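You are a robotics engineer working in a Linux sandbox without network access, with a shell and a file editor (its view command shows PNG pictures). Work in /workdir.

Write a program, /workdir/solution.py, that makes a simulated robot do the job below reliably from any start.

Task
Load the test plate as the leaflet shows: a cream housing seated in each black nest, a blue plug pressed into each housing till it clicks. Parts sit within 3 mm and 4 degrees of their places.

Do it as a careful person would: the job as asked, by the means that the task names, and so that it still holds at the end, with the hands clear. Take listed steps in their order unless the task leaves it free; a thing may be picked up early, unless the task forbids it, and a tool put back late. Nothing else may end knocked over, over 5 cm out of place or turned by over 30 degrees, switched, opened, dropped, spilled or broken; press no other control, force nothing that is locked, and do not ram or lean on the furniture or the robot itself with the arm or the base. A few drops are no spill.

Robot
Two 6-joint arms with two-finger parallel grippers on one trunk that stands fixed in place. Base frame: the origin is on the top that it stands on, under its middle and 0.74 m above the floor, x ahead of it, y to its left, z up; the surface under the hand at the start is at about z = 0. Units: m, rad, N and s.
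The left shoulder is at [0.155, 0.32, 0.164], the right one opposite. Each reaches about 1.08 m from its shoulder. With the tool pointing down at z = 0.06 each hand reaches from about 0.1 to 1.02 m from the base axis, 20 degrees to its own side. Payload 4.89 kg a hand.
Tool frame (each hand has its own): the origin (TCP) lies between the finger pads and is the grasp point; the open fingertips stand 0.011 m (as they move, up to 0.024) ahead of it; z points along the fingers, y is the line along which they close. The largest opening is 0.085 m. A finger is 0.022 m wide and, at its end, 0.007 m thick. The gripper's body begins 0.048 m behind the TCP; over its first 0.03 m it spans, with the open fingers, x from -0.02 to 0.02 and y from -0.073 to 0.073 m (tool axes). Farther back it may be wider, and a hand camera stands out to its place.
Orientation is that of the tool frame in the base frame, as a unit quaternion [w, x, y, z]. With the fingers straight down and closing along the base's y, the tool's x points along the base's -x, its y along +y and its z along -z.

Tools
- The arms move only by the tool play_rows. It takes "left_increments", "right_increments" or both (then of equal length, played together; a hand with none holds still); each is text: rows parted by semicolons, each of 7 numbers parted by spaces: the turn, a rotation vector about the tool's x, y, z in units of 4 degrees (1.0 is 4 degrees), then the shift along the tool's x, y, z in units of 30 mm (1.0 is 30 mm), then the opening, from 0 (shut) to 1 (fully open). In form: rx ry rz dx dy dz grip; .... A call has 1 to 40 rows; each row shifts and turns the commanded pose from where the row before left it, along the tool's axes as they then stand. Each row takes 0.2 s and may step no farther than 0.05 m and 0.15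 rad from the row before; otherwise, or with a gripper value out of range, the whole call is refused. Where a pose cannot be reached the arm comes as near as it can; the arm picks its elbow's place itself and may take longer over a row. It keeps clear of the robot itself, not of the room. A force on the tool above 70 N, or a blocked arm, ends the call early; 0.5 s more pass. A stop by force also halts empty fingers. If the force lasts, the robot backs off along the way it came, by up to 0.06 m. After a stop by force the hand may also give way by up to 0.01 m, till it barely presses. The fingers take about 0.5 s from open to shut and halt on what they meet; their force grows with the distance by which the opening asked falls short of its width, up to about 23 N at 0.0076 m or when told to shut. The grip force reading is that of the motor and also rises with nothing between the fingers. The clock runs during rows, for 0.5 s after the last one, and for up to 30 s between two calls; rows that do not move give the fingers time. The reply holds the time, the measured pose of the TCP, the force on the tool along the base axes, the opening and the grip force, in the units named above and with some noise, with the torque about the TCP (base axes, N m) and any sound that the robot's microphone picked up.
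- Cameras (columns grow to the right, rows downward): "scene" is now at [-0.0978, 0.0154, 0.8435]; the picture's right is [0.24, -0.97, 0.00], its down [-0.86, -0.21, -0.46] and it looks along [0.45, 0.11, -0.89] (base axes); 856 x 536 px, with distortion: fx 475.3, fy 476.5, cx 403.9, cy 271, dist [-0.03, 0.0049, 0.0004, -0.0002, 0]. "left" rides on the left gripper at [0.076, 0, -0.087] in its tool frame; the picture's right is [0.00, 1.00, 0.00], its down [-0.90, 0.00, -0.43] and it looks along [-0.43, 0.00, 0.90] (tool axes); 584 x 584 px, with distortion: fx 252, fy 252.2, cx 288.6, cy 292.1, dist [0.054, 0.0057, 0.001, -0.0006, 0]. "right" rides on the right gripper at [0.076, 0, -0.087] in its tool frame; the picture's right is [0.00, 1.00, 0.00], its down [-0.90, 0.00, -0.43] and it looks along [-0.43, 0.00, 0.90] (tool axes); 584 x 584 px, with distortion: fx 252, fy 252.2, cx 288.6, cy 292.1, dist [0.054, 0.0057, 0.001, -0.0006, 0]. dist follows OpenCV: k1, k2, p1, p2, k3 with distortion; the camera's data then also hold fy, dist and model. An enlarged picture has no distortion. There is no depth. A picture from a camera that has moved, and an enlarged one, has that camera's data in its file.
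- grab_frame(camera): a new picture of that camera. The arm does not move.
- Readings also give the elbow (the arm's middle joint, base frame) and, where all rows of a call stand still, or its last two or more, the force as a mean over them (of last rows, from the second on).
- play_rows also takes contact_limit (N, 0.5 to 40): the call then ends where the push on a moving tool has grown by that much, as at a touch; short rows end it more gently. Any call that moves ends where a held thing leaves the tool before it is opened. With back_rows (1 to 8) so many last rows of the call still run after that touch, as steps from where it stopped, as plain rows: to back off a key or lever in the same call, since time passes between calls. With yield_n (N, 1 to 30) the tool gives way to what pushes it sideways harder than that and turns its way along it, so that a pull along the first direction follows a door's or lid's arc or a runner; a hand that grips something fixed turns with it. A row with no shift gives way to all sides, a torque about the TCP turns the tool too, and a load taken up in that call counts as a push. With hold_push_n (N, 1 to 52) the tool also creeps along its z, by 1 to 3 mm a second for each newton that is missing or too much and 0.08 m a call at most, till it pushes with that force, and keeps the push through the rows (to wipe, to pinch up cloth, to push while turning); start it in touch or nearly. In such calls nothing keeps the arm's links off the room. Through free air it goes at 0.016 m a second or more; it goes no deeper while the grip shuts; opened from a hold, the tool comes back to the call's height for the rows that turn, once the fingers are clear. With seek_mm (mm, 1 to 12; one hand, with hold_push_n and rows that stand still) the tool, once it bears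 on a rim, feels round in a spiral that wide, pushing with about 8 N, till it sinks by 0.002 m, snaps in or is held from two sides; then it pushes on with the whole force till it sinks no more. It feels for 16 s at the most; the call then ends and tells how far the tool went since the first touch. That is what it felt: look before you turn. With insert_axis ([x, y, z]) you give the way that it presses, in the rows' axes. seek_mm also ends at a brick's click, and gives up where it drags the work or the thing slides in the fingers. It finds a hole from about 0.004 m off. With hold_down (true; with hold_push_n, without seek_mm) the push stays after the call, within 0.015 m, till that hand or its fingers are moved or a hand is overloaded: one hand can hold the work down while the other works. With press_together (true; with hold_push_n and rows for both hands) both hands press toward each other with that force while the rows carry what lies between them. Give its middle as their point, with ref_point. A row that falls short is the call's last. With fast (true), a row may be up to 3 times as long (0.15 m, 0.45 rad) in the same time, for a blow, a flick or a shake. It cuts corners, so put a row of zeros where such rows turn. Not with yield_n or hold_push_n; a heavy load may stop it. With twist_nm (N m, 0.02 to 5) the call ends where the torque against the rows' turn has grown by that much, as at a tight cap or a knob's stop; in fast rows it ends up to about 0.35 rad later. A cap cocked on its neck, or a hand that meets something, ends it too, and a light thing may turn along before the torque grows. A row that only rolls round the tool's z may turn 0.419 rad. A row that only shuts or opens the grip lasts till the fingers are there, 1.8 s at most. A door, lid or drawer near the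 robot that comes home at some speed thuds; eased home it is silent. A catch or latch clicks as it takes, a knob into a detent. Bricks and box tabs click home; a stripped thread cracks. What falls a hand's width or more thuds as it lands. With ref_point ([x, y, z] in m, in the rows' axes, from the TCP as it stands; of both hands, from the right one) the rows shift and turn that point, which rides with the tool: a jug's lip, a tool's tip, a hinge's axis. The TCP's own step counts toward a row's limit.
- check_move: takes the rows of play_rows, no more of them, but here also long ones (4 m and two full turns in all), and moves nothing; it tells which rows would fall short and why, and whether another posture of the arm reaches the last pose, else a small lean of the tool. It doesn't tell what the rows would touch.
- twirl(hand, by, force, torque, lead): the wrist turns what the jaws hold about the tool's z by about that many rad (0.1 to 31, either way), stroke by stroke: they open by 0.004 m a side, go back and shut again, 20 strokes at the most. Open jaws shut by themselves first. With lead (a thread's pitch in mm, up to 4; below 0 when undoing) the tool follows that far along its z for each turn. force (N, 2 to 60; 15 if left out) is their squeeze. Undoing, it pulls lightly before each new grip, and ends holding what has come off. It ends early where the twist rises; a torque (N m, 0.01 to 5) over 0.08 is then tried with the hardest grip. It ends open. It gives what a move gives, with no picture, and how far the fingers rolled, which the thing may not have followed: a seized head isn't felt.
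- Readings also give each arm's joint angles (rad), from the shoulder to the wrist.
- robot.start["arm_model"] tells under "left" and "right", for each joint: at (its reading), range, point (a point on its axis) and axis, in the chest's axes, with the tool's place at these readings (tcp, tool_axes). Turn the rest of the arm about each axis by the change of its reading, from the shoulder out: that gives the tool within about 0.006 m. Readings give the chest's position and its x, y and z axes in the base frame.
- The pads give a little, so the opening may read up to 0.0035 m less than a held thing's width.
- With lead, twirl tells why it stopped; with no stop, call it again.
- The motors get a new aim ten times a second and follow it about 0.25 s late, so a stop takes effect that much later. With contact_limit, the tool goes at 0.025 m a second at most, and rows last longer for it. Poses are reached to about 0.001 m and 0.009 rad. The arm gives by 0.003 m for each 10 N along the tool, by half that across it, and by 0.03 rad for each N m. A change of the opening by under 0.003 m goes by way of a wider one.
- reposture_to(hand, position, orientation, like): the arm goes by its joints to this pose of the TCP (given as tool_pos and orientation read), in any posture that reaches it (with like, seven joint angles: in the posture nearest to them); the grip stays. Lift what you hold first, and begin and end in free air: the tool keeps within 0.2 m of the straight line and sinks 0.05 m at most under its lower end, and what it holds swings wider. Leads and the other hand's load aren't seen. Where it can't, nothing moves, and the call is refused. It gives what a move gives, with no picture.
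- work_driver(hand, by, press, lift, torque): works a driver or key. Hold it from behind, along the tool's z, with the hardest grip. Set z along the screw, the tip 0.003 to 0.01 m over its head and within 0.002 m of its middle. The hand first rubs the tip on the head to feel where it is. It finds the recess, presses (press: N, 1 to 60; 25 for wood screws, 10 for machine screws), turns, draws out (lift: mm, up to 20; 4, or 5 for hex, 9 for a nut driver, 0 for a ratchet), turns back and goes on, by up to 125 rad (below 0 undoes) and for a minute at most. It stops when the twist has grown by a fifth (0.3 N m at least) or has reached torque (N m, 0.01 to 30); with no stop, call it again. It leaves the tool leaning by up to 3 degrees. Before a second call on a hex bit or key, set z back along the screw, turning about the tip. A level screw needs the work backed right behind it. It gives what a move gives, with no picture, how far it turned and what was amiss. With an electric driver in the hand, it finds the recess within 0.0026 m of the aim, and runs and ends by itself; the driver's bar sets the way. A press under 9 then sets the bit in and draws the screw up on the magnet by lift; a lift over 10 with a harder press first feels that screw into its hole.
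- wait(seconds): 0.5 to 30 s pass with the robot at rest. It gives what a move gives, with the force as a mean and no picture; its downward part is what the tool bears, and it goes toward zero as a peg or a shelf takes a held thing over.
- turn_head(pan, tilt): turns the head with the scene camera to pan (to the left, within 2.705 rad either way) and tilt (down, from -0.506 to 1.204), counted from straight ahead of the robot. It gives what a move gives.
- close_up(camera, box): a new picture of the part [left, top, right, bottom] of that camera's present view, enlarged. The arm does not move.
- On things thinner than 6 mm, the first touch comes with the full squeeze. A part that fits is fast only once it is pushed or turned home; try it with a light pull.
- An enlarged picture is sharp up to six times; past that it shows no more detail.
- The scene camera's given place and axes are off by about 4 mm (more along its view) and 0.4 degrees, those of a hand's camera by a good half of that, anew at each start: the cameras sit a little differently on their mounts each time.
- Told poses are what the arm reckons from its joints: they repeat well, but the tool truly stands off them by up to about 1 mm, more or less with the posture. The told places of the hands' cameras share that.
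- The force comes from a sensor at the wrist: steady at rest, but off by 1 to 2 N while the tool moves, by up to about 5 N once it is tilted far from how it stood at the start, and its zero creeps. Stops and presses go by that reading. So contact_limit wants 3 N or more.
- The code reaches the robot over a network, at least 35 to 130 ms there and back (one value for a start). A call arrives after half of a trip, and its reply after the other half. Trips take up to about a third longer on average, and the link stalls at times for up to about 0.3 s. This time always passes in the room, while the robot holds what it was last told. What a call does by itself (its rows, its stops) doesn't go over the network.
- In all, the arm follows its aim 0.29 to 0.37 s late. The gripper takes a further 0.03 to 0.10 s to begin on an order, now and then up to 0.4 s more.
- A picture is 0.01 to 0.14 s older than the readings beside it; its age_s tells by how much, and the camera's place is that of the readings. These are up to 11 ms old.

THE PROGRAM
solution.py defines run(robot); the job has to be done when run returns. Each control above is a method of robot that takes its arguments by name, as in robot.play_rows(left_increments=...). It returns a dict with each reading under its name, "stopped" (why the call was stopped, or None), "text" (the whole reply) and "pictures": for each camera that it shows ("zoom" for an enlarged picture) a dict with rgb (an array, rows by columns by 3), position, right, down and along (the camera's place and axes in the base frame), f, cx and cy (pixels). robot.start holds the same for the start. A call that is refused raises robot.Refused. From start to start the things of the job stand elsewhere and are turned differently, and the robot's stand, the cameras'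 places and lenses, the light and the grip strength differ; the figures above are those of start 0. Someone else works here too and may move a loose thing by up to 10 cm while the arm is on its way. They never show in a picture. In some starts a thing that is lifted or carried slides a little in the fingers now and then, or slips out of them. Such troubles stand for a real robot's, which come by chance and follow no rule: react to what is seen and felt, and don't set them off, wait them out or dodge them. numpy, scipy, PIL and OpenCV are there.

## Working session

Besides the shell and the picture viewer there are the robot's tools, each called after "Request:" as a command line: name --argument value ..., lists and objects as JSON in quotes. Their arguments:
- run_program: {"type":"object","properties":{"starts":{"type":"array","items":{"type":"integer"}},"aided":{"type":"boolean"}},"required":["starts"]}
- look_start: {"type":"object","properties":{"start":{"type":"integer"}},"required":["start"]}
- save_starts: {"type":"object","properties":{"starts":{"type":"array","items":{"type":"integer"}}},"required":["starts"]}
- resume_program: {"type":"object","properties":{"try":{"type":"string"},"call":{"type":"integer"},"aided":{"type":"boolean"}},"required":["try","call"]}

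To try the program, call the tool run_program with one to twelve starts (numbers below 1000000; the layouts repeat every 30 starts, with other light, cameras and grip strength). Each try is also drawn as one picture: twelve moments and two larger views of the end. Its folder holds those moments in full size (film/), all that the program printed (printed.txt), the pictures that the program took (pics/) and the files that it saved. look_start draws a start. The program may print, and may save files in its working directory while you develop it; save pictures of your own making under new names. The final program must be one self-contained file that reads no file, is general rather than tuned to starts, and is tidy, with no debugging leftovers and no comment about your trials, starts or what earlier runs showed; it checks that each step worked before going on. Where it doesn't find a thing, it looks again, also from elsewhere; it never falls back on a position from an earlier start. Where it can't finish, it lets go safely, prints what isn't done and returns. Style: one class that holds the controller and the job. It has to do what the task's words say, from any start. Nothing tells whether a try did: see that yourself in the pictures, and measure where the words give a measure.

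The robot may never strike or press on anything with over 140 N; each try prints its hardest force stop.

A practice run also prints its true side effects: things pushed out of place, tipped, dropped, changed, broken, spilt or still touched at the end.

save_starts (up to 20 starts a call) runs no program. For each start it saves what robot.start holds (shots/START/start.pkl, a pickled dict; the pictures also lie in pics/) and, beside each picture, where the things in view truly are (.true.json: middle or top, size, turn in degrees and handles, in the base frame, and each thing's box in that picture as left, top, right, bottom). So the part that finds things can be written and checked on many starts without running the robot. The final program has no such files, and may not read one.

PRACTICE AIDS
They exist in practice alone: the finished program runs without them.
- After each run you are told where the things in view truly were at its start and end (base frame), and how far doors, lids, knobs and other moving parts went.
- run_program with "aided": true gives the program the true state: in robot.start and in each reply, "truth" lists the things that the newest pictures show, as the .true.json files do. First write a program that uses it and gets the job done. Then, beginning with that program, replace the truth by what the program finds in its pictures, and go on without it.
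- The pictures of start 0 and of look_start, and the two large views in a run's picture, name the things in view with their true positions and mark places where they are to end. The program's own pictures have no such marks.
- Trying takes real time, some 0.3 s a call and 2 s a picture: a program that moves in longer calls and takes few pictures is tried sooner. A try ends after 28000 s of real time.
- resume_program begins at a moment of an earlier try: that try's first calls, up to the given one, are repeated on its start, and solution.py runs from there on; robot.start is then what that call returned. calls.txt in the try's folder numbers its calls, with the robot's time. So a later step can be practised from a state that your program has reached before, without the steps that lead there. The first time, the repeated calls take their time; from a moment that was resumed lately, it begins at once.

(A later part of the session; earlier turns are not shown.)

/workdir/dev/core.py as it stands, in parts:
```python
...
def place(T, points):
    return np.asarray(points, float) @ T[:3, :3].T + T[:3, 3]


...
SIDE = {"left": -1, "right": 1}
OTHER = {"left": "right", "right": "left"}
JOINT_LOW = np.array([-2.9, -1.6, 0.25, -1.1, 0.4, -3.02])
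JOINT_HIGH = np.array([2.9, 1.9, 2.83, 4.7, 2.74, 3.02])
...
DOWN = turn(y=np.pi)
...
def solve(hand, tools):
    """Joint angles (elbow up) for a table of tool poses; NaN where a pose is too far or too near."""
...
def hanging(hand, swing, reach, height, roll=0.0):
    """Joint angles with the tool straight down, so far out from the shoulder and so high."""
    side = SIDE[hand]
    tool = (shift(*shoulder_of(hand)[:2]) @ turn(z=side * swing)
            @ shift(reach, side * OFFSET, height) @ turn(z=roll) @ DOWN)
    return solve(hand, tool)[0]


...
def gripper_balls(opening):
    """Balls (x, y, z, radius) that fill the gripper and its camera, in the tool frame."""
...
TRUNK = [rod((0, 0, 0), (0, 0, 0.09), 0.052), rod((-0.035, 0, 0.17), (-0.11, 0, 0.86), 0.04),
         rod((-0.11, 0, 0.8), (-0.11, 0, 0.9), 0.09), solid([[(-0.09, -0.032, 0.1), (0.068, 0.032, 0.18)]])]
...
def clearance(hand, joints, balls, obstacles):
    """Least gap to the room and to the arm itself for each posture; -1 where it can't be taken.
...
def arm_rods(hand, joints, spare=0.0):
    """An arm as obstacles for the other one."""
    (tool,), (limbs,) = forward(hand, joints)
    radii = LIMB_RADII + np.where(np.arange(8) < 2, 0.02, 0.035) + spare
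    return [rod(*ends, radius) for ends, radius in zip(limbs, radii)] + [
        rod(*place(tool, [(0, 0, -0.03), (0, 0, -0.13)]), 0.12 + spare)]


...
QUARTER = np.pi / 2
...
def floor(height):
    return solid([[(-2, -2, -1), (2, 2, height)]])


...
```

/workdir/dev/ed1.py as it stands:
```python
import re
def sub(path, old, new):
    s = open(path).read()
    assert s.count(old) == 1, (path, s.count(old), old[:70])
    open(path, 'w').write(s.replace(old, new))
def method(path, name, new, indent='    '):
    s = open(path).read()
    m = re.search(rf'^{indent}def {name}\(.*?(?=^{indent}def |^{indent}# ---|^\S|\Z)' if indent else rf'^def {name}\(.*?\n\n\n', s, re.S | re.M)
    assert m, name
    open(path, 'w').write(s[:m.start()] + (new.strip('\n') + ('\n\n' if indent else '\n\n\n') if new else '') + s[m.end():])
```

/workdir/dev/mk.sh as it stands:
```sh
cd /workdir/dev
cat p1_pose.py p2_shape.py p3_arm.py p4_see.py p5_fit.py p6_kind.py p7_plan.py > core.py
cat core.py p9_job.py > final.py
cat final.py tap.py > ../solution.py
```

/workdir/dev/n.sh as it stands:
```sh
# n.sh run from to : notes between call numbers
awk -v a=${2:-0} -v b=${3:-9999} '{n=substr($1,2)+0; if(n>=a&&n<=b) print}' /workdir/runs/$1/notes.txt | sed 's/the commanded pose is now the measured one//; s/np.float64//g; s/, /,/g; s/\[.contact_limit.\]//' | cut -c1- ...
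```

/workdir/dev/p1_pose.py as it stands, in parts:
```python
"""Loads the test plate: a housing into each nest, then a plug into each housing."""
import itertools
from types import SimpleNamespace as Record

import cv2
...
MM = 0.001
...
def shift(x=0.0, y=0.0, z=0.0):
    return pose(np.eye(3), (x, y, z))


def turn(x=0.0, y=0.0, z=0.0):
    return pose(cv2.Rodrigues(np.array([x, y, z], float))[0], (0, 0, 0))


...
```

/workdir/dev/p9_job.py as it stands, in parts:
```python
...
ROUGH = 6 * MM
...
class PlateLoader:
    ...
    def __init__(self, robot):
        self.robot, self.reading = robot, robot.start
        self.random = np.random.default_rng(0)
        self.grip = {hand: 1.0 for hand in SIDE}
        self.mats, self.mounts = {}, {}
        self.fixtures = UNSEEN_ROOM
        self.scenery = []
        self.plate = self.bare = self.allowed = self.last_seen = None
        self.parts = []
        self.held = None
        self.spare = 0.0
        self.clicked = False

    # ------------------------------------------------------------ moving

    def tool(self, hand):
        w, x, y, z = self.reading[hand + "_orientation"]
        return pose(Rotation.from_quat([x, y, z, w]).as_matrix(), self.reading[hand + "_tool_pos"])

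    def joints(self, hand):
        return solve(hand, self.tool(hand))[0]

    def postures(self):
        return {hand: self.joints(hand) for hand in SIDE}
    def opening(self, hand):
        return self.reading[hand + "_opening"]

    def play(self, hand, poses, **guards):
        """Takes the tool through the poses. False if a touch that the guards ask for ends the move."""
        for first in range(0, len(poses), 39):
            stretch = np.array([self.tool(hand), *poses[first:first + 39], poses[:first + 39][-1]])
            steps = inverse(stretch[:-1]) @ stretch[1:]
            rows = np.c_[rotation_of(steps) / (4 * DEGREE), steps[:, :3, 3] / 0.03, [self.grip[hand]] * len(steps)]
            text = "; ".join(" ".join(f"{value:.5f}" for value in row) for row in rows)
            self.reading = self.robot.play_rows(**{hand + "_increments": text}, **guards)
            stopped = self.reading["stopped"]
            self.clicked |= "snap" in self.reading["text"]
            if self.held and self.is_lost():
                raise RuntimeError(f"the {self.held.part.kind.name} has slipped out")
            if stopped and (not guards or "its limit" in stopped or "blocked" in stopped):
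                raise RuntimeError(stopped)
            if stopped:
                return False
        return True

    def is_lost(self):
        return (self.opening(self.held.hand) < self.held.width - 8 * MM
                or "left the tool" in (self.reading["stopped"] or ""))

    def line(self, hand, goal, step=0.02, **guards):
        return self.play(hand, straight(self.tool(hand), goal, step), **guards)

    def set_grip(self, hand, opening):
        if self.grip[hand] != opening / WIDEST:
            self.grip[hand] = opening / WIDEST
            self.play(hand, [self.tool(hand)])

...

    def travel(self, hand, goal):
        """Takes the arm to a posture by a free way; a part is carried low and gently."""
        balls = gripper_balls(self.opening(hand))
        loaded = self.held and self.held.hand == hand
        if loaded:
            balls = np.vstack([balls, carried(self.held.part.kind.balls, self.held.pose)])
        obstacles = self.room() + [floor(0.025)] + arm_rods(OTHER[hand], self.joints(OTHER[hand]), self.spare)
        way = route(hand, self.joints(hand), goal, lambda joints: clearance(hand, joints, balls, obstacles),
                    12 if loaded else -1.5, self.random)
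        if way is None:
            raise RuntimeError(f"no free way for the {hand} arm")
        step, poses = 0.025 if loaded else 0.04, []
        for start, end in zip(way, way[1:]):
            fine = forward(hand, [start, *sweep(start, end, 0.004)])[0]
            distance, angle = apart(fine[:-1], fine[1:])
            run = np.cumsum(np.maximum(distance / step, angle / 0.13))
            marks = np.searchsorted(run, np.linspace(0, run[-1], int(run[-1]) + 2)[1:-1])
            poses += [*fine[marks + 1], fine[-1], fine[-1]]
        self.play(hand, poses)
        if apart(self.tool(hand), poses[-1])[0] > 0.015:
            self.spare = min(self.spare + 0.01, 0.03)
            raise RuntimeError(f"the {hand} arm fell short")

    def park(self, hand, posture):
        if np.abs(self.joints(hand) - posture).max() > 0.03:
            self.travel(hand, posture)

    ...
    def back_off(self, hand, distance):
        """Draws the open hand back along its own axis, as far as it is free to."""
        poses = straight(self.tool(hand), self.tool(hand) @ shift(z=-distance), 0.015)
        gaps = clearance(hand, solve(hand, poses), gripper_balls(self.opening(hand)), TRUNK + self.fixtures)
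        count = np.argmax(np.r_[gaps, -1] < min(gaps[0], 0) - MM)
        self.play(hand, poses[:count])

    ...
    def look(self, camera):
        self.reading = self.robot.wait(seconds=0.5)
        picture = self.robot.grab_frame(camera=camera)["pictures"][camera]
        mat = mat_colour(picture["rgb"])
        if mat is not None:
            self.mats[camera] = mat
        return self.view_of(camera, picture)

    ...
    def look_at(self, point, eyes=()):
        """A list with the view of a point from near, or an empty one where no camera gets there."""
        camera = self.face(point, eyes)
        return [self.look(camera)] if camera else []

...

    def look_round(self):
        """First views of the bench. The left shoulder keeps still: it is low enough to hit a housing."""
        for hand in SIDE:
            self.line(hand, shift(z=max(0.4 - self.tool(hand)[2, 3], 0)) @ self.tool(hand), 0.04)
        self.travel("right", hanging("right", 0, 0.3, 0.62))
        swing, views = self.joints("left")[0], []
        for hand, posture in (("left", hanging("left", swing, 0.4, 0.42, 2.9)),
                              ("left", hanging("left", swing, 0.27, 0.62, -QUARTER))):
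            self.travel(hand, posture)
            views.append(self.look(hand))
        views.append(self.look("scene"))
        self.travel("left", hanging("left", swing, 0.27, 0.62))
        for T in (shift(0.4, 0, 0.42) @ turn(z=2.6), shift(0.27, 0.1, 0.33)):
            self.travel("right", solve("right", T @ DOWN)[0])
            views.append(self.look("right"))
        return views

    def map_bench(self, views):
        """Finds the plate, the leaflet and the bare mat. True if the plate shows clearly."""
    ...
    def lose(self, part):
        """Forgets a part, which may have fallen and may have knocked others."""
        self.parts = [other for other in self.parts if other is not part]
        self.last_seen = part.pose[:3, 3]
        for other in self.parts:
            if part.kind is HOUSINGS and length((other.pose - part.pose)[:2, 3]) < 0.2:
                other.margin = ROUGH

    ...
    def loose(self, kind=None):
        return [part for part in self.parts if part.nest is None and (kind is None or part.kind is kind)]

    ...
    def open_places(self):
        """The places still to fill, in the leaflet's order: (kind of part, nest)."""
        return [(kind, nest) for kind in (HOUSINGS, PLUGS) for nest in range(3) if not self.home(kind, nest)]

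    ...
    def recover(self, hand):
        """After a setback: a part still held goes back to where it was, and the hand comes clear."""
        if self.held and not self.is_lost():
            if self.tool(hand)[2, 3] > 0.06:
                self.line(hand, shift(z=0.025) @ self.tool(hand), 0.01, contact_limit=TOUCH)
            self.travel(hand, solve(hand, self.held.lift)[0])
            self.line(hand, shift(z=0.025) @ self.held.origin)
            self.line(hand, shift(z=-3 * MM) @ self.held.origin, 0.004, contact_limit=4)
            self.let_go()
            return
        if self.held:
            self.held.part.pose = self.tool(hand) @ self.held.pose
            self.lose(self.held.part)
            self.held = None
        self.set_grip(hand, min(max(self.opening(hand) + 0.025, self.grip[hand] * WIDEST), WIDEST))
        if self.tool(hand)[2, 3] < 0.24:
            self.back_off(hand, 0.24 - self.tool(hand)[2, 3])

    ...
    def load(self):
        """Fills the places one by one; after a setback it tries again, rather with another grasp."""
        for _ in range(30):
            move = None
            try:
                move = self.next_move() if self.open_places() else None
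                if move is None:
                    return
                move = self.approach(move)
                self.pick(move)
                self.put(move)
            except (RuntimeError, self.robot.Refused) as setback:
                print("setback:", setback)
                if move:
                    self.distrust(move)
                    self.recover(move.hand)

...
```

```bash
cd /workdir/dev; cat > e20.py <<'E'
exec(open('ed1.py').read())
P='p9_job.py'
sub(P,'''        return solve(hand, self.tool(hand))[0]

    def postures''','''        return np.clip(solve(hand, self.tool(hand))[0], JOINT_LOW + 0.001, JOINT_HIGH - 0.001)

    def postures''')
sub(P,'''    def travel(self, hand, goal):''','''    def other_arm(self, hand, balls):
        """The other arm as obstacles, with less room round it where this one stands that close already."""
        other = OTHER[hand]
        gap = clearance(hand, self.joints(hand), balls, arm_rods(other, self.joints(other), self.spare))[0]
        return arm_rods(other, self.joints(other), self.spare + np.clip(gap - 5 * MM, -0.06, 0))

    def travel(self, hand, goal):''')
sub(P,'''[floor(0.025)] + arm_rods(OTHER[hand], self.joints(OTHER[hand]), self.spare)''','''[floor(0.025)] + self.other_arm(hand, balls)''')
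sub(P,'''        gaps = clearance(hand, solve(hand, poses), gripper_balls(self.opening(hand)), TRUNK + self.fixtures)
''','''        balls = gripper_balls(self.opening(hand))
        gaps = clearance(hand, solve(hand, poses), balls, TRUNK + self.fixtures + self.other_arm(hand, balls))
''')
method(P,'look_round','''    def glance(self, hand, *postures):
        """A list with the view from the first of the postures that the arm gets to, or an empty one."""
        for posture in postures:
            with suppress(RuntimeError):
                self.travel(hand, posture)
                return [self.look(hand)]
        return []

    def look_round(self):
        """First views of the bench. The left shoulder keeps still: it is low enough to hit a housing."""
        for hand in SIDE:
            self.line(hand, shift(z=max(0.4 - self.tool(hand)[2, 3], 0)) @ self.tool(hand), 0.04)
        self.park("right", hanging("right", 0, 0.3, 0.62))
        swing = self.joints("left")[0]
        views = self.glance("left", hanging("left", swing, 0.4, 0.42, 2.9))
        views += self.glance("left", hanging("left", swing, 0.27, 0.62, -QUARTER))
        views.append(self.look("scene"))
        self.park("left", hanging("left", swing, 0.27, 0.62))
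        for T in (shift(0.4, 0, 0.42) @ turn(z=2.6), shift(0.27, 0.1, 0.33)):
            views += self.glance("right", *solve("right", [shift(y=-y) @ T @ DOWN for y in (0, 0.05, 0.1, 0.2)]))
        return views
''')
sub('p1_pose.py','import itertools\n','import itertools\nfrom contextlib import suppress\n')
E
python e20.py; sh mk.sh; grep -n "def glance" -A28 p9_job.py; cat p4_see.py p5_fit.py
```

```text
180:    def glance(self, hand, *postures):
181-        """A list with the view from the first of the postures that the arm gets to, or an empty one."""
182-        for posture in postures:
183-            with suppress(RuntimeError):
184-                self.travel(hand, posture)
185-                return [self.look(hand)]
186-        return []
187-
188-    def look_round(self):
189-        """First views of the bench. The left shoulder keeps still: it is low enough to hit a housing."""
190-        for hand in SIDE:
191-            self.line(hand, shift(z=max(0.4 - self.tool(hand)[2, 3], 0)) @ self.tool(hand), 0.04)
192-        self.park("right", hanging("right", 0, 0.3, 0.62))
193-        swing = self.joints("left")[0]
194-        views = self.glance("left", hanging("left", swing, 0.4, 0.42, 2.9))
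195-        views += self.glance("left", hanging("left", swing, 0.27, 0.62, -QUARTER))
196-        views.append(self.look("scene"))
197-        self.park("left", hanging("left", swing, 0.27, 0.62))
198-        for T in (shift(0.4, 0, 0.42) @ turn(z=2.6), shift(0.27, 0.1, 0.33)):
199-            views += self.glance("right", *solve("right", [shift(y=-y) @ T @ DOWN for y in (0, 0.05, 0.1, 0.2)]))
200-        return views
201-
202-    def map_bench(self, views):
203-        """Finds the plate, the leaflet and the bare mat. True if the plate shows clearly."""
204-        self.plate, agreement = find_plate(views)
205-        leaflet, _ = find_leaflet(views, self.plate)
206-        mat = np.max([colour_on(BENCH, view, "mat")[0] for view in views], 0) > 0.8
207-        mat = ndimage.binary_opening(mat, np.ones((3, 3))) & (BENCH[..., 1] > self.plate[1, 3] - 0.42)
208-        if not mat.any():
# ---------------------------------------------------------------- pictures

MAT = np.array([-0.2, -0.1, 4.9])


def hues(rgb):
    """Red and blue against green, and brightness, each as a logarithm."""
    tones = np.log(cv2.GaussianBlur(rgb.astype(np.float32), (0, 0), 0.7) + 8)
    return np.dstack([tones[..., 0] - tones[..., 1], tones[..., 2] - tones[..., 1], tones[..., 1]])


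def mat_colour(rgb):
    """The green mat's hue and brightness in a picture; None if it shows too little mat."""
    pixels = hues(rgb).reshape(-1, 3)
    mat = ((pixels > (-0.35, -0.25, 4.3)) & (pixels < (-0.09, 0.04, 5.45))).all(1)
    return np.median(pixels[mat], axis=0) if mat.mean() > 0.04 else None


def ramp(values, zero, one):
    return np.clip((values - zero) / (one - zero), 0, 1).astype(np.float32)


def make_view(picture, mat):
    """A picture with its camera and its colour maps; clear is 1 where nothing is in the way."""
    rgb = picture["rgb"]
    red, blue, light = np.moveaxis(hues(rgb) - np.float32([*(mat[:2] - MAT[:2]), 0]), 2, 0)
    lit, grey = ramp(light, 3.2, 3.8), ramp(np.hypot(red, blue), 0.16, 0.09)
    yellow = -blue / np.interp(light, (4.2, 5.2, 5.42, 5.52), (0.27, 0.2, 0.15, 0.08))
    cream = ramp(yellow, 0.3, 0.7) * ramp(blue, -0.52, -0.4) * ramp(np.abs(red - 0.04), 0.17, 0.1) * lit
    colours = {"cream": np.where(rgb.min(2) > 240, np.float32(0.6), cream),
               "blue": ramp(blue, 0.18, 0.36) * ramp(red, -0.05, -0.18),
               "mat": ramp(red, -0.07, -0.14) * ramp(blue, 0.12, 0.03) * lit,
               "black": ramp(light - mat[2], 0.15, -0.15) * grey,
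               "white": ramp(light - mat[2], -0.1, 0.2) * grey}
    clear = np.zeros(light.shape, np.float32)
    clear[3:-3, 3:-3] = 1
    axes = Rotation.from_matrix(np.c_[picture["right"], picture["down"], picture["along"]]).as_matrix()
    return Record(eye=np.array(picture["position"]), axes=axes, dist=picture.get("dist"),
                  focal=np.array([picture["f"], picture.get("fy", picture["f"])]),
                  centre=np.array([picture["cx"], picture["cy"]]), colours=colours, clear=clear, things=[],
                  tones=np.log(cv2.GaussianBlur(rgb.astype(np.float32), (0, 0), 0.8) + 30))


def project(view, points):
    """Pixels of points (base frame) and their depths."""
    local = (points - view.eye) @ view.axes
    depth = np.maximum(local[..., 2:], 1e-3)
    flat = np.clip(local[..., :2] / depth, -3, 3)
    if view.dist is not None:
        k1, k2, p1, p2, _ = view.dist
        x, y = flat[..., :1], flat[..., 1:]
        r2 = np.minimum(x * x + y * y, 4)
        flat = flat * (1 + k1 * r2 + k2 * r2 * r2) + np.concatenate(
            [2 * p1 * x * y + p2 * (r2 + 2 * x * x), p1 * (r2 + 2 * y * y) + 2 * p2 * x * y], -1)
    return flat * view.focal + view.centre, depth[..., 0]


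def sample(image, pixels):
    """Picture values at a table of pixels; zero outside the picture."""
    return cv2.remap(image, np.clip(pixels, -9, 9999).astype(np.float32), None, cv2.INTER_LINEAR)


def fill(image, pixels, value):
    cv2.fillConvexPoly(image, cv2.convexHull(np.int32(pixels * 8)), value, cv2.LINE_8, 3)


def masked(view, solids):
    """The view without what some convex solids (tables of points) cover."""
    view = Record(**{**vars(view), "clear": view.clear.copy()})
    for points in solids:
        pixels, depth = project(view, points)
        if (depth > 0.01).sum() > 2:
            fill(view.clear, pixels[depth > 0.01], 0)
    return view


def among(view, things):
    """The view with the things known to be in it: pairs of a convex solid and the colours that it shows."""
    return Record(**{**vars(view), "things": things})


def uncovered(view, point, colour="none"):
    """The view without the things that stand before a point, and without those that show a colour."""
    distance = length(point - view.eye) - 0.015
    return masked(view, [points for points, colours in view.things
                         if colour in colours or length(points.mean(0) - view.eye) < distance])


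def solids_of(model, T):
    return [place(T, points) for points in model.corners]


def robot_solids(hand, tool, opening):
    """The arm and its gripper as convex solids that hide things in a picture."""
    ball = unit([p for p in block(*[(-1, 0, 1)] * 3) if any(p)])
    half, tip = opening / MM / 2, fingertip(opening) / MM
    pad = block((-11.5, 11.5), (half - 0.3, half + 8), (tip - 1, tip - 38)) + block((-8, 8), (half, half + 8), (tip + 1.5,))
    link = block((-20, 20), (half, half + 33), (tip - 43, tip - 54))
    parts = [pad + block((-8, 8), (half + 15,), (tip - 12, tip - 38)),
             link + block((-14, 14), (half + 3, half + 16), (tip - 32,)),
             link + block((-22, 22), (4, 76), (-62, -90))]
    parts = [np.multiply(part, (1, side, 1)) for part in parts for side in (1, -1)]
    parts.append(block((-21, 21), (-40, 40), (-55, -80)) + turned(2, (0, 0), (-72, 39), (-95, 40)))
    limbs = forward(hand, solve(hand, tool))[1][0]
    return [place(tool, np.multiply(part, MM)) for part in parts] + [
        (np.linspace(a, b, 4)[:, None] + 1.25 * radius * ball).reshape(-1, 3)
        for (a, b), radius in zip(limbs, LIMB_RADII)]


# ---------------------------------------------------------------- finding things

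def best_of(pairs):
    """The pair (thing, score) with the highest score."""
    return max(pairs, key=lambda pair: pair[1])


def better(known, other):
    """Of two pairs (thing, score), the known one unless the other scores clearly higher."""
    return other if other[1] > 1.15 * known[1] else known


def level_grid(low, high, cell, height):
    """Points of a level grid: rows along y, columns along x."""
    x, y = np.meshgrid(np.arange(low[0], high[0], cell), np.arange(low[1], high[1], cell))
    return np.dstack([x, y, np.full(x.shape, height)])


def colour_on(grid, view, colour):
    """The colour that a view shows at grid points (0 where hidden), and where it shows them."""
    pixels, depth = project(view, grid)
    clear = sample(view.clear, pixels) * (depth > 0.02)
    return sample(view.colours[colour], pixels) * clear, clear


def search(model, starts, views, colour, reach):
    """Slides the model's outline from each start pose over the views, level and up to reach.

    Gives for each start the best pose and its match (1 if perfect).
    """
    middles = np.array([place(T, model.middle) for T in starts])
    centre, size = middles.mean(0), length(model.size)
    cell, rim = min(size / 60, 5 * MM), 11
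    half = int(0.7 * size / cell) + rim // 2
    span = cell * (half + np.ceil(np.divide(reach, cell)) * np.ones(2))
    grid = level_grid(centre[:2] - span, centre[:2] + span + cell / 2, cell, centre[2])
    scores, seen = np.zeros((len(starts), *(np.array(grid.shape[:2]) - 2 * half)), np.float32), 0.0
    for view in views:
        shown, clear = colour_on(grid, view, colour)
        if clear.mean() < 0.1:
            continue
        seen += 1
        for score, T in zip(scores, starts):
            inside = np.zeros((2 * half + 1,) * 2, np.float32)
            for points in solids_of(model, T):
                cast = view.eye + (points - view.eye) * (view.eye[2] - centre[2]) / (view.eye[2] - points[:, 2:])
                fill(inside, (cast - centre)[:, :2] / cell + half, 1)
            ring = cv2.dilate(inside, np.ones((rim, rim))) - inside
            template = inside / max(inside.sum(), 1) - ring / max(ring.sum(), 1)
            score += cv2.matchTemplate(shown - clear / 2, template, cv2.TM_CCORR)
    found = []
    for score, T in zip(scores, starts):
        row, column = np.unravel_index(score.argmax(), score.shape)
        found.append((shift(*grid[row + half, column + half] - centre) @ T, score.max() / max(seen, 1)))
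    return found


def hidden(model, points, eye):
    """Which points lie behind the model, as seen from the eye (all in the model's frame)."""
    result = np.zeros(len(points), bool)
    for planes in model.planes:
        near = points @ planes[:, :3].T + planes[:, 3] + 0.25 * MM
        far = eye @ planes[:, :3].T + planes[:, 3] + 0.25 * MM
        with np.errstate(divide="ignore", invalid="ignore"):
            crossing = near / (near - far)
        enter = np.where(near > far, crossing, 0).max(1, initial=0)
        leave = np.where(near < far, crossing, 1).min(1, initial=1)
        result |= enter < leave
    return result


def visible_edges(model, T, view, outline_only):
    """Edge points that the view shows, each with the way across its edge (base frame)."""
    points, along, first, second, sharp = np.split(model.edges, (3, 6, 9, 12), axis=1)
    eye = place(inverse(T), view.eye)
    facing = [(normal * (eye - points)).sum(1) > 0 for normal in (first, second)]
    keep = np.flatnonzero((facing[0] != facing[1]) | (facing[0] & (sharp[:, 0] > outline_only)))
    across = np.cross(along[keep], unit(eye - points[keep]))
    pixels, _ = project(view, place(T, points[keep]))
    usable = (sample(view.clear, pixels[None])[0] > 0.99) & (length(across) > 0.25)
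    points, normals, across = points[keep[usable]], (first + second)[keep[usable]], unit(across[usable])
    across *= np.where((across * normals).sum(1) < 0, -1, 1)[:, None]
    seen = ~hidden(model, points, eye)
    if outline_only:
        seen[seen] = ~hidden(model, (points + 1.5 * MM * across)[seen], eye)
    return place(T, points[seen]), across[seen] @ T[:3, :3].T


def find_edges(model, T, view, reach, colour):
    """Searches across each visible edge of the model for the edge in the picture.

    With a colour, only the outline counts, where that colour ends. Gives the points, the ways
    across, how far off the picture's edges lie, how clear they are (0 to 1) and the pixel size.
    """
    points, across = visible_edges(model, T, view, colour is not None)
    if len(points) < 6:
        return points[:0], across[:0], *np.zeros((3, 0))
    pixel = project(view, points)[1] / view.focal[0]
    step = max(0.7 * np.median(pixel), reach / 16)
    count = int(reach / step) + 4
    offsets = np.arange(-count, count + 1) * step
    pixels, _ = project(view, points[:, None] + offsets[:, None] * across[:, None])
    if colour:
        slope = ndimage.gaussian_filter1d(sample(view.colours[colour], pixels), 1.2, axis=1, order=1)
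        strength = np.maximum(-slope, 0) / 0.12
    else:
        strength = length(ndimage.gaussian_filter1d(sample(view.tones, pixels), 1.0, axis=1, order=1)) / 0.035
    before, here, after = strength[:, :-2], strength[:, 1:-1], strength[:, 2:]
    clarity = here ** 2 / (1 + here ** 2) * ((here > before) & (here >= after))
    best = np.argmax(clarity * np.exp(-(offsets[1:-1] / max(reach, 2 * step)) ** 2), axis=1)
    before, here, after, clarity = (a[np.arange(len(best)), best] for a in (before, here, after, clarity))
    between = 0.5 * (before - after) / np.minimum(before - 2 * here + after, -1e-6)
    return points, across, offsets[1:-1][best] + step * np.clip(between, -1, 1), clarity, pixel


def fit(model, start, views, spread, reaches, colour=None, frame=np.eye(4)):
    """Moves the model from its start pose onto the edges in the views, once for each reach (mm).

    spread is the doubt about the start (three turns, three shifts, on the frame's axes). With a
    colour, the long reaches go by its outline. Gives the pose and the share of edges that agree.
    """
    T, agreement, axes = start, 0.0, frame[:3, :3]
    for reach in np.multiply(reaches, MM):
        points, across, offsets, clarity, pixel = map(np.concatenate, zip(
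            *(find_edges(model, T, view, reach, colour if reach > 4 * MM else None) for view in views)))
        if len(points) < 12:
            return T, 0.0
        middle = place(T, model.middle)
        effect = np.hstack([np.cross(points - middle, across) @ axes, across @ axes])
        moved = np.r_[rotation_of(T @ inverse(start)) @ axes, (middle - place(start, model.middle)) @ axes]
        stiffness = (max(reach, 2 * MM, 2 * np.median(pixel)) / np.asarray(spread)) ** 2
        change = np.zeros(6)
        for share in (1, 0.5, 0.33, 0.25, 0.25):
            error = (offsets - effect @ change) / np.maximum(reach * share, pixel / 2)
            weight = clarity / (1 + error ** 2) ** 2
            change = np.linalg.solve(effect.T * weight @ effect + np.diag(stiffness),
                                     effect.T * weight @ offsets - stiffness * moved)
        T = shift(*middle + axes @ change[3:]) @ turn(*axes @ change[:3]) @ shift(*-middle) @ T
        error = (offsets - effect @ change) / np.maximum(max(reach / 2, 0.6 * MM), 0.7 * pixel)
        agreement = np.mean(np.minimum(2 * clarity, 1) * np.exp(-error ** 2))
    return T, agreement


WIDE = (12, 8, 5, 4, 3, 2, 2, 1.5, 1.2)
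FINE = (4, 3, 2, 2, 1.5, 1.2, 1.2)


def find_mount(view, tool):
    """Where a hand's camera truly sits in the tool frame, by the open fingers, and how clearly they show."""
    def pads_from(start):
        return fit(PADS, start, [view], (0.001,) * 3 + (0.004,) * 3, (4, 3, 2, 1.5, 1, 0.7))

    T, _ = best_of(pads_from(tool @ shift(*np.multiply(start, MM)))
                   for start in block((-4, 0, 4), (-4, 0, 4), range(-12, 13, 4)))
    T, agreement = best_of(pads_from(T @ shift(z=along * MM)) for along in (-3, -1.5, 0, 1.5, 3))
    return Record(eye=(view.eye - T[:3, 3]) @ tool[:3, :3], agreement=agreement)


def shown_share(model, T, view):
    """How much of the model lies in the clear part of the view."""
    pixels, depth = project(view, place(T, model.points))
    return np.mean(sample(view.clear, pixels[None])[0] * (depth > 0.02))


def best_views(model, T, views, count, colour="none"):
    """The views that show the model largest and most completely."""
    middle = place(T, model.middle)
    worth = [shown_share(model, T, uncovered(view, middle, colour)) ** 3 * np.sqrt(view.focal[0]) / length(view.eye - middle)
             for view in views]
    return [views[k] for k in np.argsort(worth)[::-1][:count]]


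def lying(model, headings, *turns):
    """The model on the bench with its middle over the origin: in each turn, at so many headings."""
    return [turn(z=k * 2 * np.pi / headings) @ shift(*-place(T, model.middle)[:2], -place(T, model.points)[:, 2].min()) @ T
            for T in turns for k in range(headings)]


LOOSE = (0.15, 0.15, 0.2, 0.02, 0.02, 0.008)


def coloured_share(kind, T, view):
    """How much of what the view shows of a part at T has the part's colour."""
    inside = np.zeros_like(view.clear)
    for points in solids_of(kind.model, T):
        fill(inside, project(view, points)[0], 1)
    inside *= view.clear
    return (inside * view.colours[kind.colour]).sum() / max(inside.sum(), 1)


def refit(kind, start, views):
    """The pose of a part that lies about at start, and its worth: how well its edges and colour fit (0 to 1)."""
    middle = place(start, kind.model.middle)
    plain = [uncovered(view, middle, kind.colour) for view in views]
    T, _ = fit(kind.model, start, plain, LOOSE, (16, 12, 8, 6, 5), kind.colour)
    T, agreement = fit(kind.model, T, [uncovered(view, middle) for view in views], LOOSE, (6, *FINE))
    twins = [points.mean(0) for points, colours in views[0].things if kind.colour in colours]
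    if any(length(twin - place(T, kind.model.middle)) < 0.45 * kind.model.size.min() for twin in twins):
        return T, 0.0
    shown = np.mean([shown_share(kind.model, T, view) for view in plain])
    return T, agreement * search(kind.model, [T], plain, kind.colour, 2 * MM)[0][1] / np.sqrt(max(shown, 0.4))


def polish(model, T, view, spread, frame):
    """Tries the fit from poses that look much like T, tipped about the frame's y, while one agrees better."""
    best = fit(model, T, [view], spread, FINE, None, frame)
    for _ in range(3):
        T, agreement = best
        middle, axis = place(T, model.middle), frame[:3, 1]
        ray = unit(middle - view.eye)
        starts = [shift(*middle + along * MM * ray + aside * MM * np.cross(ray, axis))
                  @ turn(*tip * axis) @ shift(*-middle) @ T
                  for along, aside, tip in block((-5, 0, 5), (0,), (-0.1, 0, 0.1)) + block((0,), (-4, 4), (0,))]
        best = best_of([best, *(fit(model, start, [view], spread, FINE, None, frame) for start in starts)])
        if best[1] < agreement + 0.02:
            break
    return best


GRIPPED = (0.02, 0.2, 0.02, 0.01, 0.002, 0.01)


def fit_in_hand(kind, start, view, tool):
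    """The pose of a held part that may have slid and tipped between the pads, and how well it agrees."""
    model, middle, step = kind.model, place(start, kind.model.middle), kind.model.size[2] / 26
    starts = [shift(*middle + tool[:3, :3] @ (x * step, 0, z * step)) @ turn(*tip * tool[:3, 1]) @ shift(*-middle) @ start
              for x, z, tip in block((-3, -1, 1, 3), (-1, 1, 3, 5, 7), (-0.16, 0, 0.16))]
    starts += [start, fit(model, start, [view], GRIPPED, WIDE, kind.colour, tool)[0]]
    fits = [fit(model, T, [view], GRIPPED, (6, 4, 3, 2, 1.5), None, tool) for T in starts]
    T, _ = best_of((T, agreement * np.sqrt(shown_share(model, T, view))) for T, agreement in fits)
    return polish(model, T, view, GRIPPED, tool)


def identify(kind, rests, spot, levels, views, reach, top=None):
    """The pose in which a part lies about a spot, in one of the rests on one of the levels, and its worth.

    Poses are favoured in which the part's top points the way expected, if one is given.
    """
    def liking(pair):
        return pair[1] * (1 if top is None or pair[0][:3, 2] @ top > 0.9 else 0.85)

    views = best_views(kind.model, shift(*spot - kind.core * UP), views, 3, kind.colour)
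    sight, found = spot - views[0].eye, []
    for level in levels:
        middle = spot + sight * (level + kind.core - spot[2]) / sight[2]
        plain = [uncovered(view, middle, kind.colour) for view in views]
        found += search(kind.model, shift(*middle[:2], level) @ rests, plain, kind.colour, reach)
    found.sort(key=liking, reverse=True)
    tried, results = [], [(found[0][0], 0.0)]
    for start, match in found:
        if match < max(0.13, 0.6 * found[0][1]) or len(tried) > 7 * len(levels) + len(rests) / 60:
            break
        if all(apart(start, other)[1] > 0.45 or abs(start - other)[2, 3] > 0.01 for other in tried):
            tried.append(start)
            results.append(refit(kind, start, views[:2]))
    return max(results, key=liking)


CELL = 4 * MM
BENCH = level_grid((-0.24, -0.5), (0.84, 1.12), CELL, 0.0)


def likely_spots(kind, views, allowed, level):
    """Allowed places on a level where the views agree on a patch of the kind's colour, each with its score."""
    grid = BENCH + UP * (level + kind.core)
    shown, clear = np.sum([colour_on(grid, view, kind.colour) for view in views], 0)
    share = shown / (clear + 0.3)
    width = kind.model.size.min() / CELL
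    score = ndimage.gaussian_filter(share, 0.25 * width) - ndimage.gaussian_filter(share, 2 * width)
    peaks = (score == ndimage.maximum_filter(score, int(1.5 * width))) & (score > 0.15) & allowed
    return list(zip(grid[peaks], score[peaks]))


LEVEL = (1e-4, 1e-4, 0.05, 0.01, 0.01, 1e-5)


def find_plate(views):
    """The plate's pose and how well it fits, by its three black nests."""
    starts = [shift(0.35, 0.3) @ turn(z=yaw) for yaw in np.arange(-40, 41, 4) * DEGREE]
    start, match = best_of(search(NEST_TOPS, starts, views, "black", (0.3, 0.6)))
    T, agreement = fit(PLATE, start, best_views(PLATE, start, views, 2), LEVEL, (10, 8, 6, 4, 3, 3, 2))
    return T, agreement * (match > 0.15)


def find_leaflet(views, plate):
    """The pose of the leaflet behind the plate and how well it fits."""
    starts = [shift(*plate[:2, 3] + (0.17, 0)) @ turn(z=yaw) for yaw in np.arange(-24, 25, 3) * DEGREE]
    start, _ = best_of(search(BOARD_FOOT, starts, views, "white", (0.11, 0.25)))
    views = best_views(BOARD, start, views, 4)
    return best_of(fit(BOARD, start @ shift(y=aside), views, (0.002, 0.002, 0.1, 0.02, 0.03, 0.001),
                       (30, 20, 12, 8, 5, 4), "white") for aside in np.arange(-3, 4) * 0.03)
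```

```bash
cd /workdir/dev; cat > e21.py <<'E'
exec(open('ed1.py').read())
P='p9_job.py'
method(P,'work','''    def attempt(self, stage):
        """Runs a stage of the job. False if it has to be broken off."""
        try:
            stage()
        except (RuntimeError, ValueError, self.robot.Refused) as trouble:
            print("broken off:", trouble)
            return False
        return True

    def work(self):
        """Does the job; where it gets stuck, it stands clear, doubts what it has seen and begins again."""
        for _ in range(3):
            if self.surveyed or self.attempt(self.survey):
                self.attempt(self.load)
            self.attempt(self.stand_clear)
            if not self.open_places():
                return
            for part in self.loose():
                part.margin, part.handled = ROUGH, 0
        for kind, nest in self.open_places():
            print(f"not done: no {kind.name} in nest {nest + 1}")
''')
sub(P,'''        for _ in range(3):
            views += self.look_at(place(self.plate, (0.03, 0, 0.03)))
            if self.map_bench(views):
                return
''','''        for _ in range(3):
            views += self.look_at(place(self.plate, (0.03, 0, 0.03)))
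            self.surveyed = self.map_bench(views)
            if self.surveyed:
                return
''')
sub(P,'''        self.clicked = False

    # ------------------------------------------------------------ moving''','''        self.surveyed = self.clicked = False

    # ------------------------------------------------------------ moving''')
sub(P,'for _ in range(30):\n            move = None','for _ in range(20):\n            move = None')
E
python e21.py; sh mk.sh; tail -75 p9_job.py
```

```text
                self.line(hand, shift(z=0.025) @ self.tool(hand), 0.01, contact_limit=TOUCH)
            self.travel(hand, solve(hand, self.held.lift)[0])
            self.line(hand, shift(z=0.025) @ self.held.origin)
            self.line(hand, shift(z=-3 * MM) @ self.held.origin, 0.004, contact_limit=4)
            self.let_go()
            return
        if self.held:
            self.held.part.pose = self.tool(hand) @ self.held.pose
            self.lose(self.held.part)
            self.held = None
        self.set_grip(hand, min(max(self.opening(hand) + 0.025, self.grip[hand] * WIDEST), WIDEST))
        if self.tool(hand)[2, 3] < 0.24:
            self.back_off(hand, 0.24 - self.tool(hand)[2, 3])

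    def next_move(self):
        """The next move, or None where there is none even after closer looks and further searches."""
        for _ in range(3):
            self.search_parts()
            on_plate = [part for part in self.parts if self.is_over_plate(middle_of(part))]
            self.look_over([part for part in on_plate if part.nest is None] or on_plate)
            move = self.choose_move()
            if move or not (self.look_over(self.parts) or self.missing()):
                return move
            self.last_seen = self.plate[:3, 3]
        return None

    def load(self):
        """Fills the places one by one; after a setback it tries again, rather with another grasp."""
        for _ in range(20):
            move = None
            try:
                move = self.next_move() if self.open_places() else None
                if move is None:
                    return
                move = self.approach(move)
                self.pick(move)
                self.put(move)
            except (RuntimeError, self.robot.Refused) as setback:
                print("setback:", setback)
                if move:
                    self.distrust(move)
                    self.recover(move.hand)

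    def stand_clear(self):
        """Sets down what is still held, right where it is, and raises both arms."""
        if self.held:
            self.line(self.held.hand, shift(z=-0.3) @ self.tool(self.held.hand), 0.005, contact_limit=4)
            self.let_go()
        for hand in SIDE:
            self.park(hand, parkings(hand, self.joints(hand)[0], self.room())[0])

    def attempt(self, stage):
        """Runs a stage of the job. False if it has to be broken off."""
        try:
            stage()
        except (RuntimeError, ValueError, self.robot.Refused) as trouble:
            print("broken off:", trouble)
            return False
        return True

    def work(self):
        """Does the job; where it gets stuck, it stands clear, doubts what it has seen and begins again."""
        for _ in range(3):
            if self.surveyed or self.attempt(self.survey):
                self.attempt(self.load)
            self.attempt(self.stand_clear)
            if not self.open_places():
                return
            for part in self.loose():
                part.margin, part.handled = ROUGH, 0
        for kind, nest in self.open_places():
            print(f"not done: no {kind.name} in nest {nest + 1}")

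def run(robot):
    PlateLoader(robot).work()
```

```bash
cd /workdir/dev; cat > e22.py <<'E'
exec(open('ed1.py').read())
P='p9_job.py'
sub(P,'''            if self.held and self.is_lost():
                raise RuntimeError(f"the {self.held.part.kind.name} has slipped out")
''','''            self.check_hold()
''')
method(P,'is_lost','''    def check_hold(self):
        held = self.held
        if held and (self.opening(held.hand) < held.width - 8 * MM or "left the tool" in (self.reading["stopped"] or "")):
            self.held, held.part.pose = None, self.tool(held.hand) @ held.pose
            self.lose(held.part)
            raise RuntimeError(f"the {held.part.kind.name} has slipped out")
''')
sub(P,'''        if self.held and not self.is_lost():
            if self.tool''','''        if self.held:
            if self.tool''')
sub(P,'''        if self.held:
            self.held.part.pose = self.tool(hand) @ self.held.pose
            self.lose(self.held.part)
            self.held = None
        self.set_grip(hand, min''','''        self.set_grip(hand, min''')
sub(P,'''{nest + 1}")

def run''','''{nest + 1}")


def run''')
E
python e22.py; sh mk.sh; grep -n "is_lost" *.py | head; python -c "exec(open('final.py').read())"; sh n.sh 031_start76 0 999 170
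```

```text
e22.py:3:sub(P,'''            if self.held and self.is_lost():
e22.py:7:method(P,'is_lost','''    def check_hold(self):
e22.py:14:sub(P,'''        if self.held and not self.is_lost():
[18 t43] plate [354.9,163.5,-0.0] 0.1 True leaflet [534.9,193.0,0.4]
[18 t43] mounts {'left': ([-1.0,0.5,0.4],0.8),'right': ([1.9,-0.8,-0.5],0.85)}
[18 t43] identify [0.44,0.34,0.42,0.42,0.57,0.44]
[18 t43] found housing[193.2,287.5,53.0] y-168.6 t0.5 | err[0.2,-2.5,1.0] y-168.0 t0
[18 t43] found housing[347.8,465.9,58.5] y-86.4 t1.0 | err[-0.2,-1.1,-1.5] y-86.0 t0
[18 t43] found housing[445.3,474.0,58.7] y-85.7 t2.8 | err[0.3,0.0,-1.3] y-86.0 t0
[18 t43] found plug[121.5,40.8,9.6] y0.1 t1.7 | err[-1.5,-0.2,-3.4] y37.0 t0
[18 t43] found plug[471.9,211.8,13.7] y0.3 t2.8 | err[0.9,-1.2,0.7] y130.0 t0
[18 t43] found plug[369.6,-109.0,14.0] y-0.1 t4.8 | err[-1.4,-1.0,-3.0] y-174.0 t1
[21 t65] plate [354.1,164.1,-0.0] -0.1 True leaflet [534.7,195.0,0.4]
[21 t65] mounts {'left': ([-1.0,0.5,0.4],0.8),'right': ([1.9,-0.8,-0.5],0.85)}
[21 t65] MOVE right housing [193.0,287.1] > 0 [334.9,274.1] cost 0.24 lean 1 g4 4.0s
[26 t77] again housing[192.6,288.7,52.1] y-168.7 t0.0 | err[-0.4,-1.3,0.1] y-168.0 t0 ([0.55],[])
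[29 t87]   grip 0.0492
[33 t92] held housing[320.1,274.0,137.4] y-179.9 t0.5 | err[-0.9,0.0,-0.6] y-180.0 t0 0.75 moved [-0.2,0.4,1.3] [-0.1 -0.  -0.3]
[33 t92] plate [353.7,164.5] -0.08 [0.82]
[36 t103]   stop left [-0.2,0.7,4.1] [0.2,0.6,1.0] [] 
[40 t108] plate [353.8,164.7] -0.09 [0.73]
[40 t108] place housing[333.1,274.9,83.2] y179.9 t0.0 | err[-0.9,-0.1,0.2] y-180.0 t0 [0.58] 0.99
[40 t108] MOVE left housing [347.4,466.7] > 1 [334.3,164.7] cost 0.44 lean 1 g4 8.2s
[45 t130] again housing[347.9,466.3,60.3] y-86.4 t1.0 | err[-0.1,-0.7,0.3] y-86.0 t0 ([0.53],[])
[48 t139]   grip 0.0488
[52 t148] held housing[322.5,164.7,132.3] y-179.6 t0.7 | err[-0.5,-0.3,-0.7] y-180.0 t1 0.74 moved [-1.3,-0.2,3.9] [-0.   0.3 -0.1]
[52 t148] plate [354.3,165.7] 0.11 [0.79]
[55 t157]   stop left [-0.4,-0.4,3.7] [0.2,0.3,0.9] [] 
[59 t162] plate [354.2,165.1] 0.1 [0.7]
[59 t162] place housing[333.0,165.3,83.2] y-179.5 t0.0 | err[-1.0,-0.7,0.2] y-180.0 t0 [0.55] 0.99
[59 t162] MOVE left housing [444.3,476.5] > 2 [334.9,55.1] cost 0.21 lean 3 g4 2.5s
[62 t170] again housing[444.4,472.5,60.0] y-86.4 t1.1 | err[-0.6,-1.5,-0.0] y-86.0 t0 ([0.36],[0.36,0.36,0.32])
[65 t183]   grip 0.0488
[69 t194] held housing[323.2,54.1,137.0] y-179.5 t0.2 | err[0.2,0.1,-1.0] y-179.0 t0 0.75 moved [-1.8,-0.3,0.9] [ 0.2 -0.5  0. ]
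[69 t194] plate [354.0,165.0] 0.13 [0.84]
[72 t202]   stop left [0.2,-0.2,3.9] [-0.3,0.0,0.9] [] 
[76 t207] plate [353.9,165.1] 0.11 [0.65]
[76 t207] place housing[333.5,54.9,83.2] y-179.7 t0.0 | err[-0.5,-0.1,0.2] y-180.0 t0 [0.57] 0.99
[76 t207] MOVE right plug [471.7,212.4] > 0 [338.0,274.8] cost 0.49 lean 3 g383 6.0s
[82 t225] again plug[470.9,212.9,14.0] y0.3 t0.0 | err[-0.1,-0.1,1.0] y130.0 t0 ([0.61],[]) ([0.89],[])
[86 t229] again plug[471.1,213.0,14.0] y0.3 t0.0 | err[0.1,0.0,1.0] y130.0 t0 ([0.63],[]) ([0.87],[])
[89 t236]   grip 0.018
[91 t241] PLAY the plug has slipped out [457.0,352.5,103.6] [-0.3,1.1,-0.5]
[91 t241] RECOVER RuntimeError: the plug has slipped out
[102 t263] identify [0.49]
[102 t263] found plug[518.7,264.5,10.8] y179.8 t178.9 | err[-0.3,-0.5,-2.2] y32.0 t180
[102 t263] MOVE right plug [518.8,264.3] > None [249.2,-60.0] cost 1.76 lean 15 g452 37.5s
[108 t305] again plug[518.7,264.5,14.3] y179.9 t177.6 | err[-0.3,-0.5,1.3] y32.0 t180 ([0.54],[]) ([0.73],[])
[111 t312]   grip 0.0283
[115 t322] held plug[243.8,-60.9,66.6] y0.0 t142.4 | err[4.8,-0.9,2.6] y44.0 t136 0.68 moved [3.1,0.2,1.8] [-0.   7.4 -0. ]
[117 t327]   stop left [0.4,0.2,6.8] [0.6,0.5,-0.3] [] 
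[122 t332] again plug[237.5,-62.4,13.4] y1.4 t109.9 | err[0.5,-1.4,0.4] y60.0 t111 ([0.4],[]) ([0.54],[0.65,0.57,0.53])
[122 t332] MOVE right plug [249.7,-63.1] > None [187.7,-7.7] cost 1.79 lean 20 g25 21.1s
[126 t357] again plug[236.9,-61.7,13.8] y-0.6 t113.5 | err[-0.1,-0.7,0.8] y60.0 t111 ([0.65],[]) ([0.72],[])
[130 t361] again plug[236.6,-61.6,13.9] y-0.9 t114.0 | err[-0.4,-0.6,0.9] y60.0 t111 ([0.65],[]) ([0.73],[])
[133 t368]   grip 0.0288
[137 t374] held plug[179.1,0.7,68.3] y134.9 t42.6 | err[-1.9,0.7,-0.7] y74.0 t49 0.73 moved [-0.2,0.3,5.9] [ -0.  -13.9   0.2]
[139 t380]   stop left [-0.1,0.6,4.7] [0.9,-0.2,0.9] [] 
[144 t384] again plug[177.9,-7.7,16.1] y134.5 t60.9 | err[-0.1,-1.7,1.1] y66.0 t59 ([0.56],[]) ([0.66],[0.62,0.34,0.3])
[144 t384] MOVE right plug [187.8,-13.2] > 0 [338.0,274.8] cost 1.79 lean 20 g55 6.8s
[149 t397] again plug[177.2,-6.6,16.0] y136.1 t57.4 | err[-0.8,-0.6,1.0] y66.0 t59 ([0.62],[]) ([0.73],[])
[152 t405]   grip 0.018
[156 t414] plate [354.4,164.4] -0.13 [0.8]
[156 t414] place housing[335.2,274.4,83.2] y-179.9 t0.0 | err[1.2,-0.6,0.2] y-180.0 t0 [0.58] 0.98
[157 t414] held plug[340.5,273.3,172.2] y179.7 t0.9 | err[1.5,-0.7,1.2] y62.0 t2 0.95 moved [2.6,0.1,-1.7] [-0.   0.7  0. ]
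[160 t421]   stop left [0.9,-0.5,8.9] [0.3,0.9,0.8] ['heard: snap'] 
[164 t425] plate [354.9,164.3] -0.23 [0.71]
[164 t425] place plug[339.0,274.3,116.5] y-179.9 t0.0 | err[1.0,-1.7,0.5] y61.0 t0 [0.44] 0.45
[164 t425] RECOVER RuntimeError: the plug hasn't stayed in its place
[171 t437] again plug[338.4,276.5,115.8] y-179.9 t0.0 | err[0.4,0.5,-0.2] y61.0 t0 ([0.68],[]) ([0.78],[])
[171 t437] MOVE left plug [121.1,40.9] > 1 [337.9,165.4] cost 0.43 lean 2 g815 1.9s
[176 t445] again plug[123.1,41.1,14.0] y0.1 t0.0 | err[0.1,0.1,1.0] y37.0 t0 ([0.58],[]) ([0.75],[])
[179 t452]   grip 0.0175
[183 t460] plate [354.3,165.4] 0.1 [0.64]
[183 t460] place housing[333.1,165.7,83.2] y-179.6 t0.0 | err[-0.9,-0.3,0.2] y-180.0 t0 [0.58] 0.96
[184 t460] held plug[338.3,165.5,166.0] y-179.8 t1.2 | err[0.3,0.5,0.0] y57.0 t0 0.92 moved [0.2,0.1,5.6] [-0.  1.  0.]
[187 t468]   stop left [1.2,-0.1,9.4] [0.1,0.3,1.0] ['heard: snap'] 
[191 t472] plate [354.1,165.3] 0.06 [0.72]
[191 t472] place plug[338.2,165.7,116.5] y-179.6 t0.0 | err[-0.8,-0.3,0.5] y57.0 t0 [0.59] 0.9
[191 t472] MOVE left plug [370.7,-109.1] > 2 [338.4,54.9] cost 0.30 lean 5 g815 0.5s
[195 t476] again plug[372.7,-108.3,14.0] y-0.2 t0.0 | err[1.7,-0.3,-3.0] y-174.0 t1 ([0.49],[]) ([0.69],[0.66,0.48,0.44])
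[198 t484]   grip 0.0175
[202 t490] plate [354.2,164.8] 0.11 [0.62]
[202 t490] place housing[333.6,54.7,83.2] y-179.7 t0.0 | err[-0.4,-0.3,0.2] y-180.0 t0 [0.56] 0.97
[203 t490] held plug[337.7,55.1,173.0] y-179.7 t0.9 | err[-0.3,0.1,-1.0] y-150.0 t0 0.91 moved [2.3,0.1,-1.6] [0.  0.9 0. ]
[206 t498]   stop left [0.0,0.1,6.8] [-0.4,0.0,1.0] ['heard: snap'] 
[210 t502] plate [353.9,164.9] 0.1 [0.63]
[210 t502] place plug[338.5,55.0,116.5] y-179.7 t0.0 | err[-0.5,-0.0,0.5] y-150.0 t0 [0.55] 0.92
```

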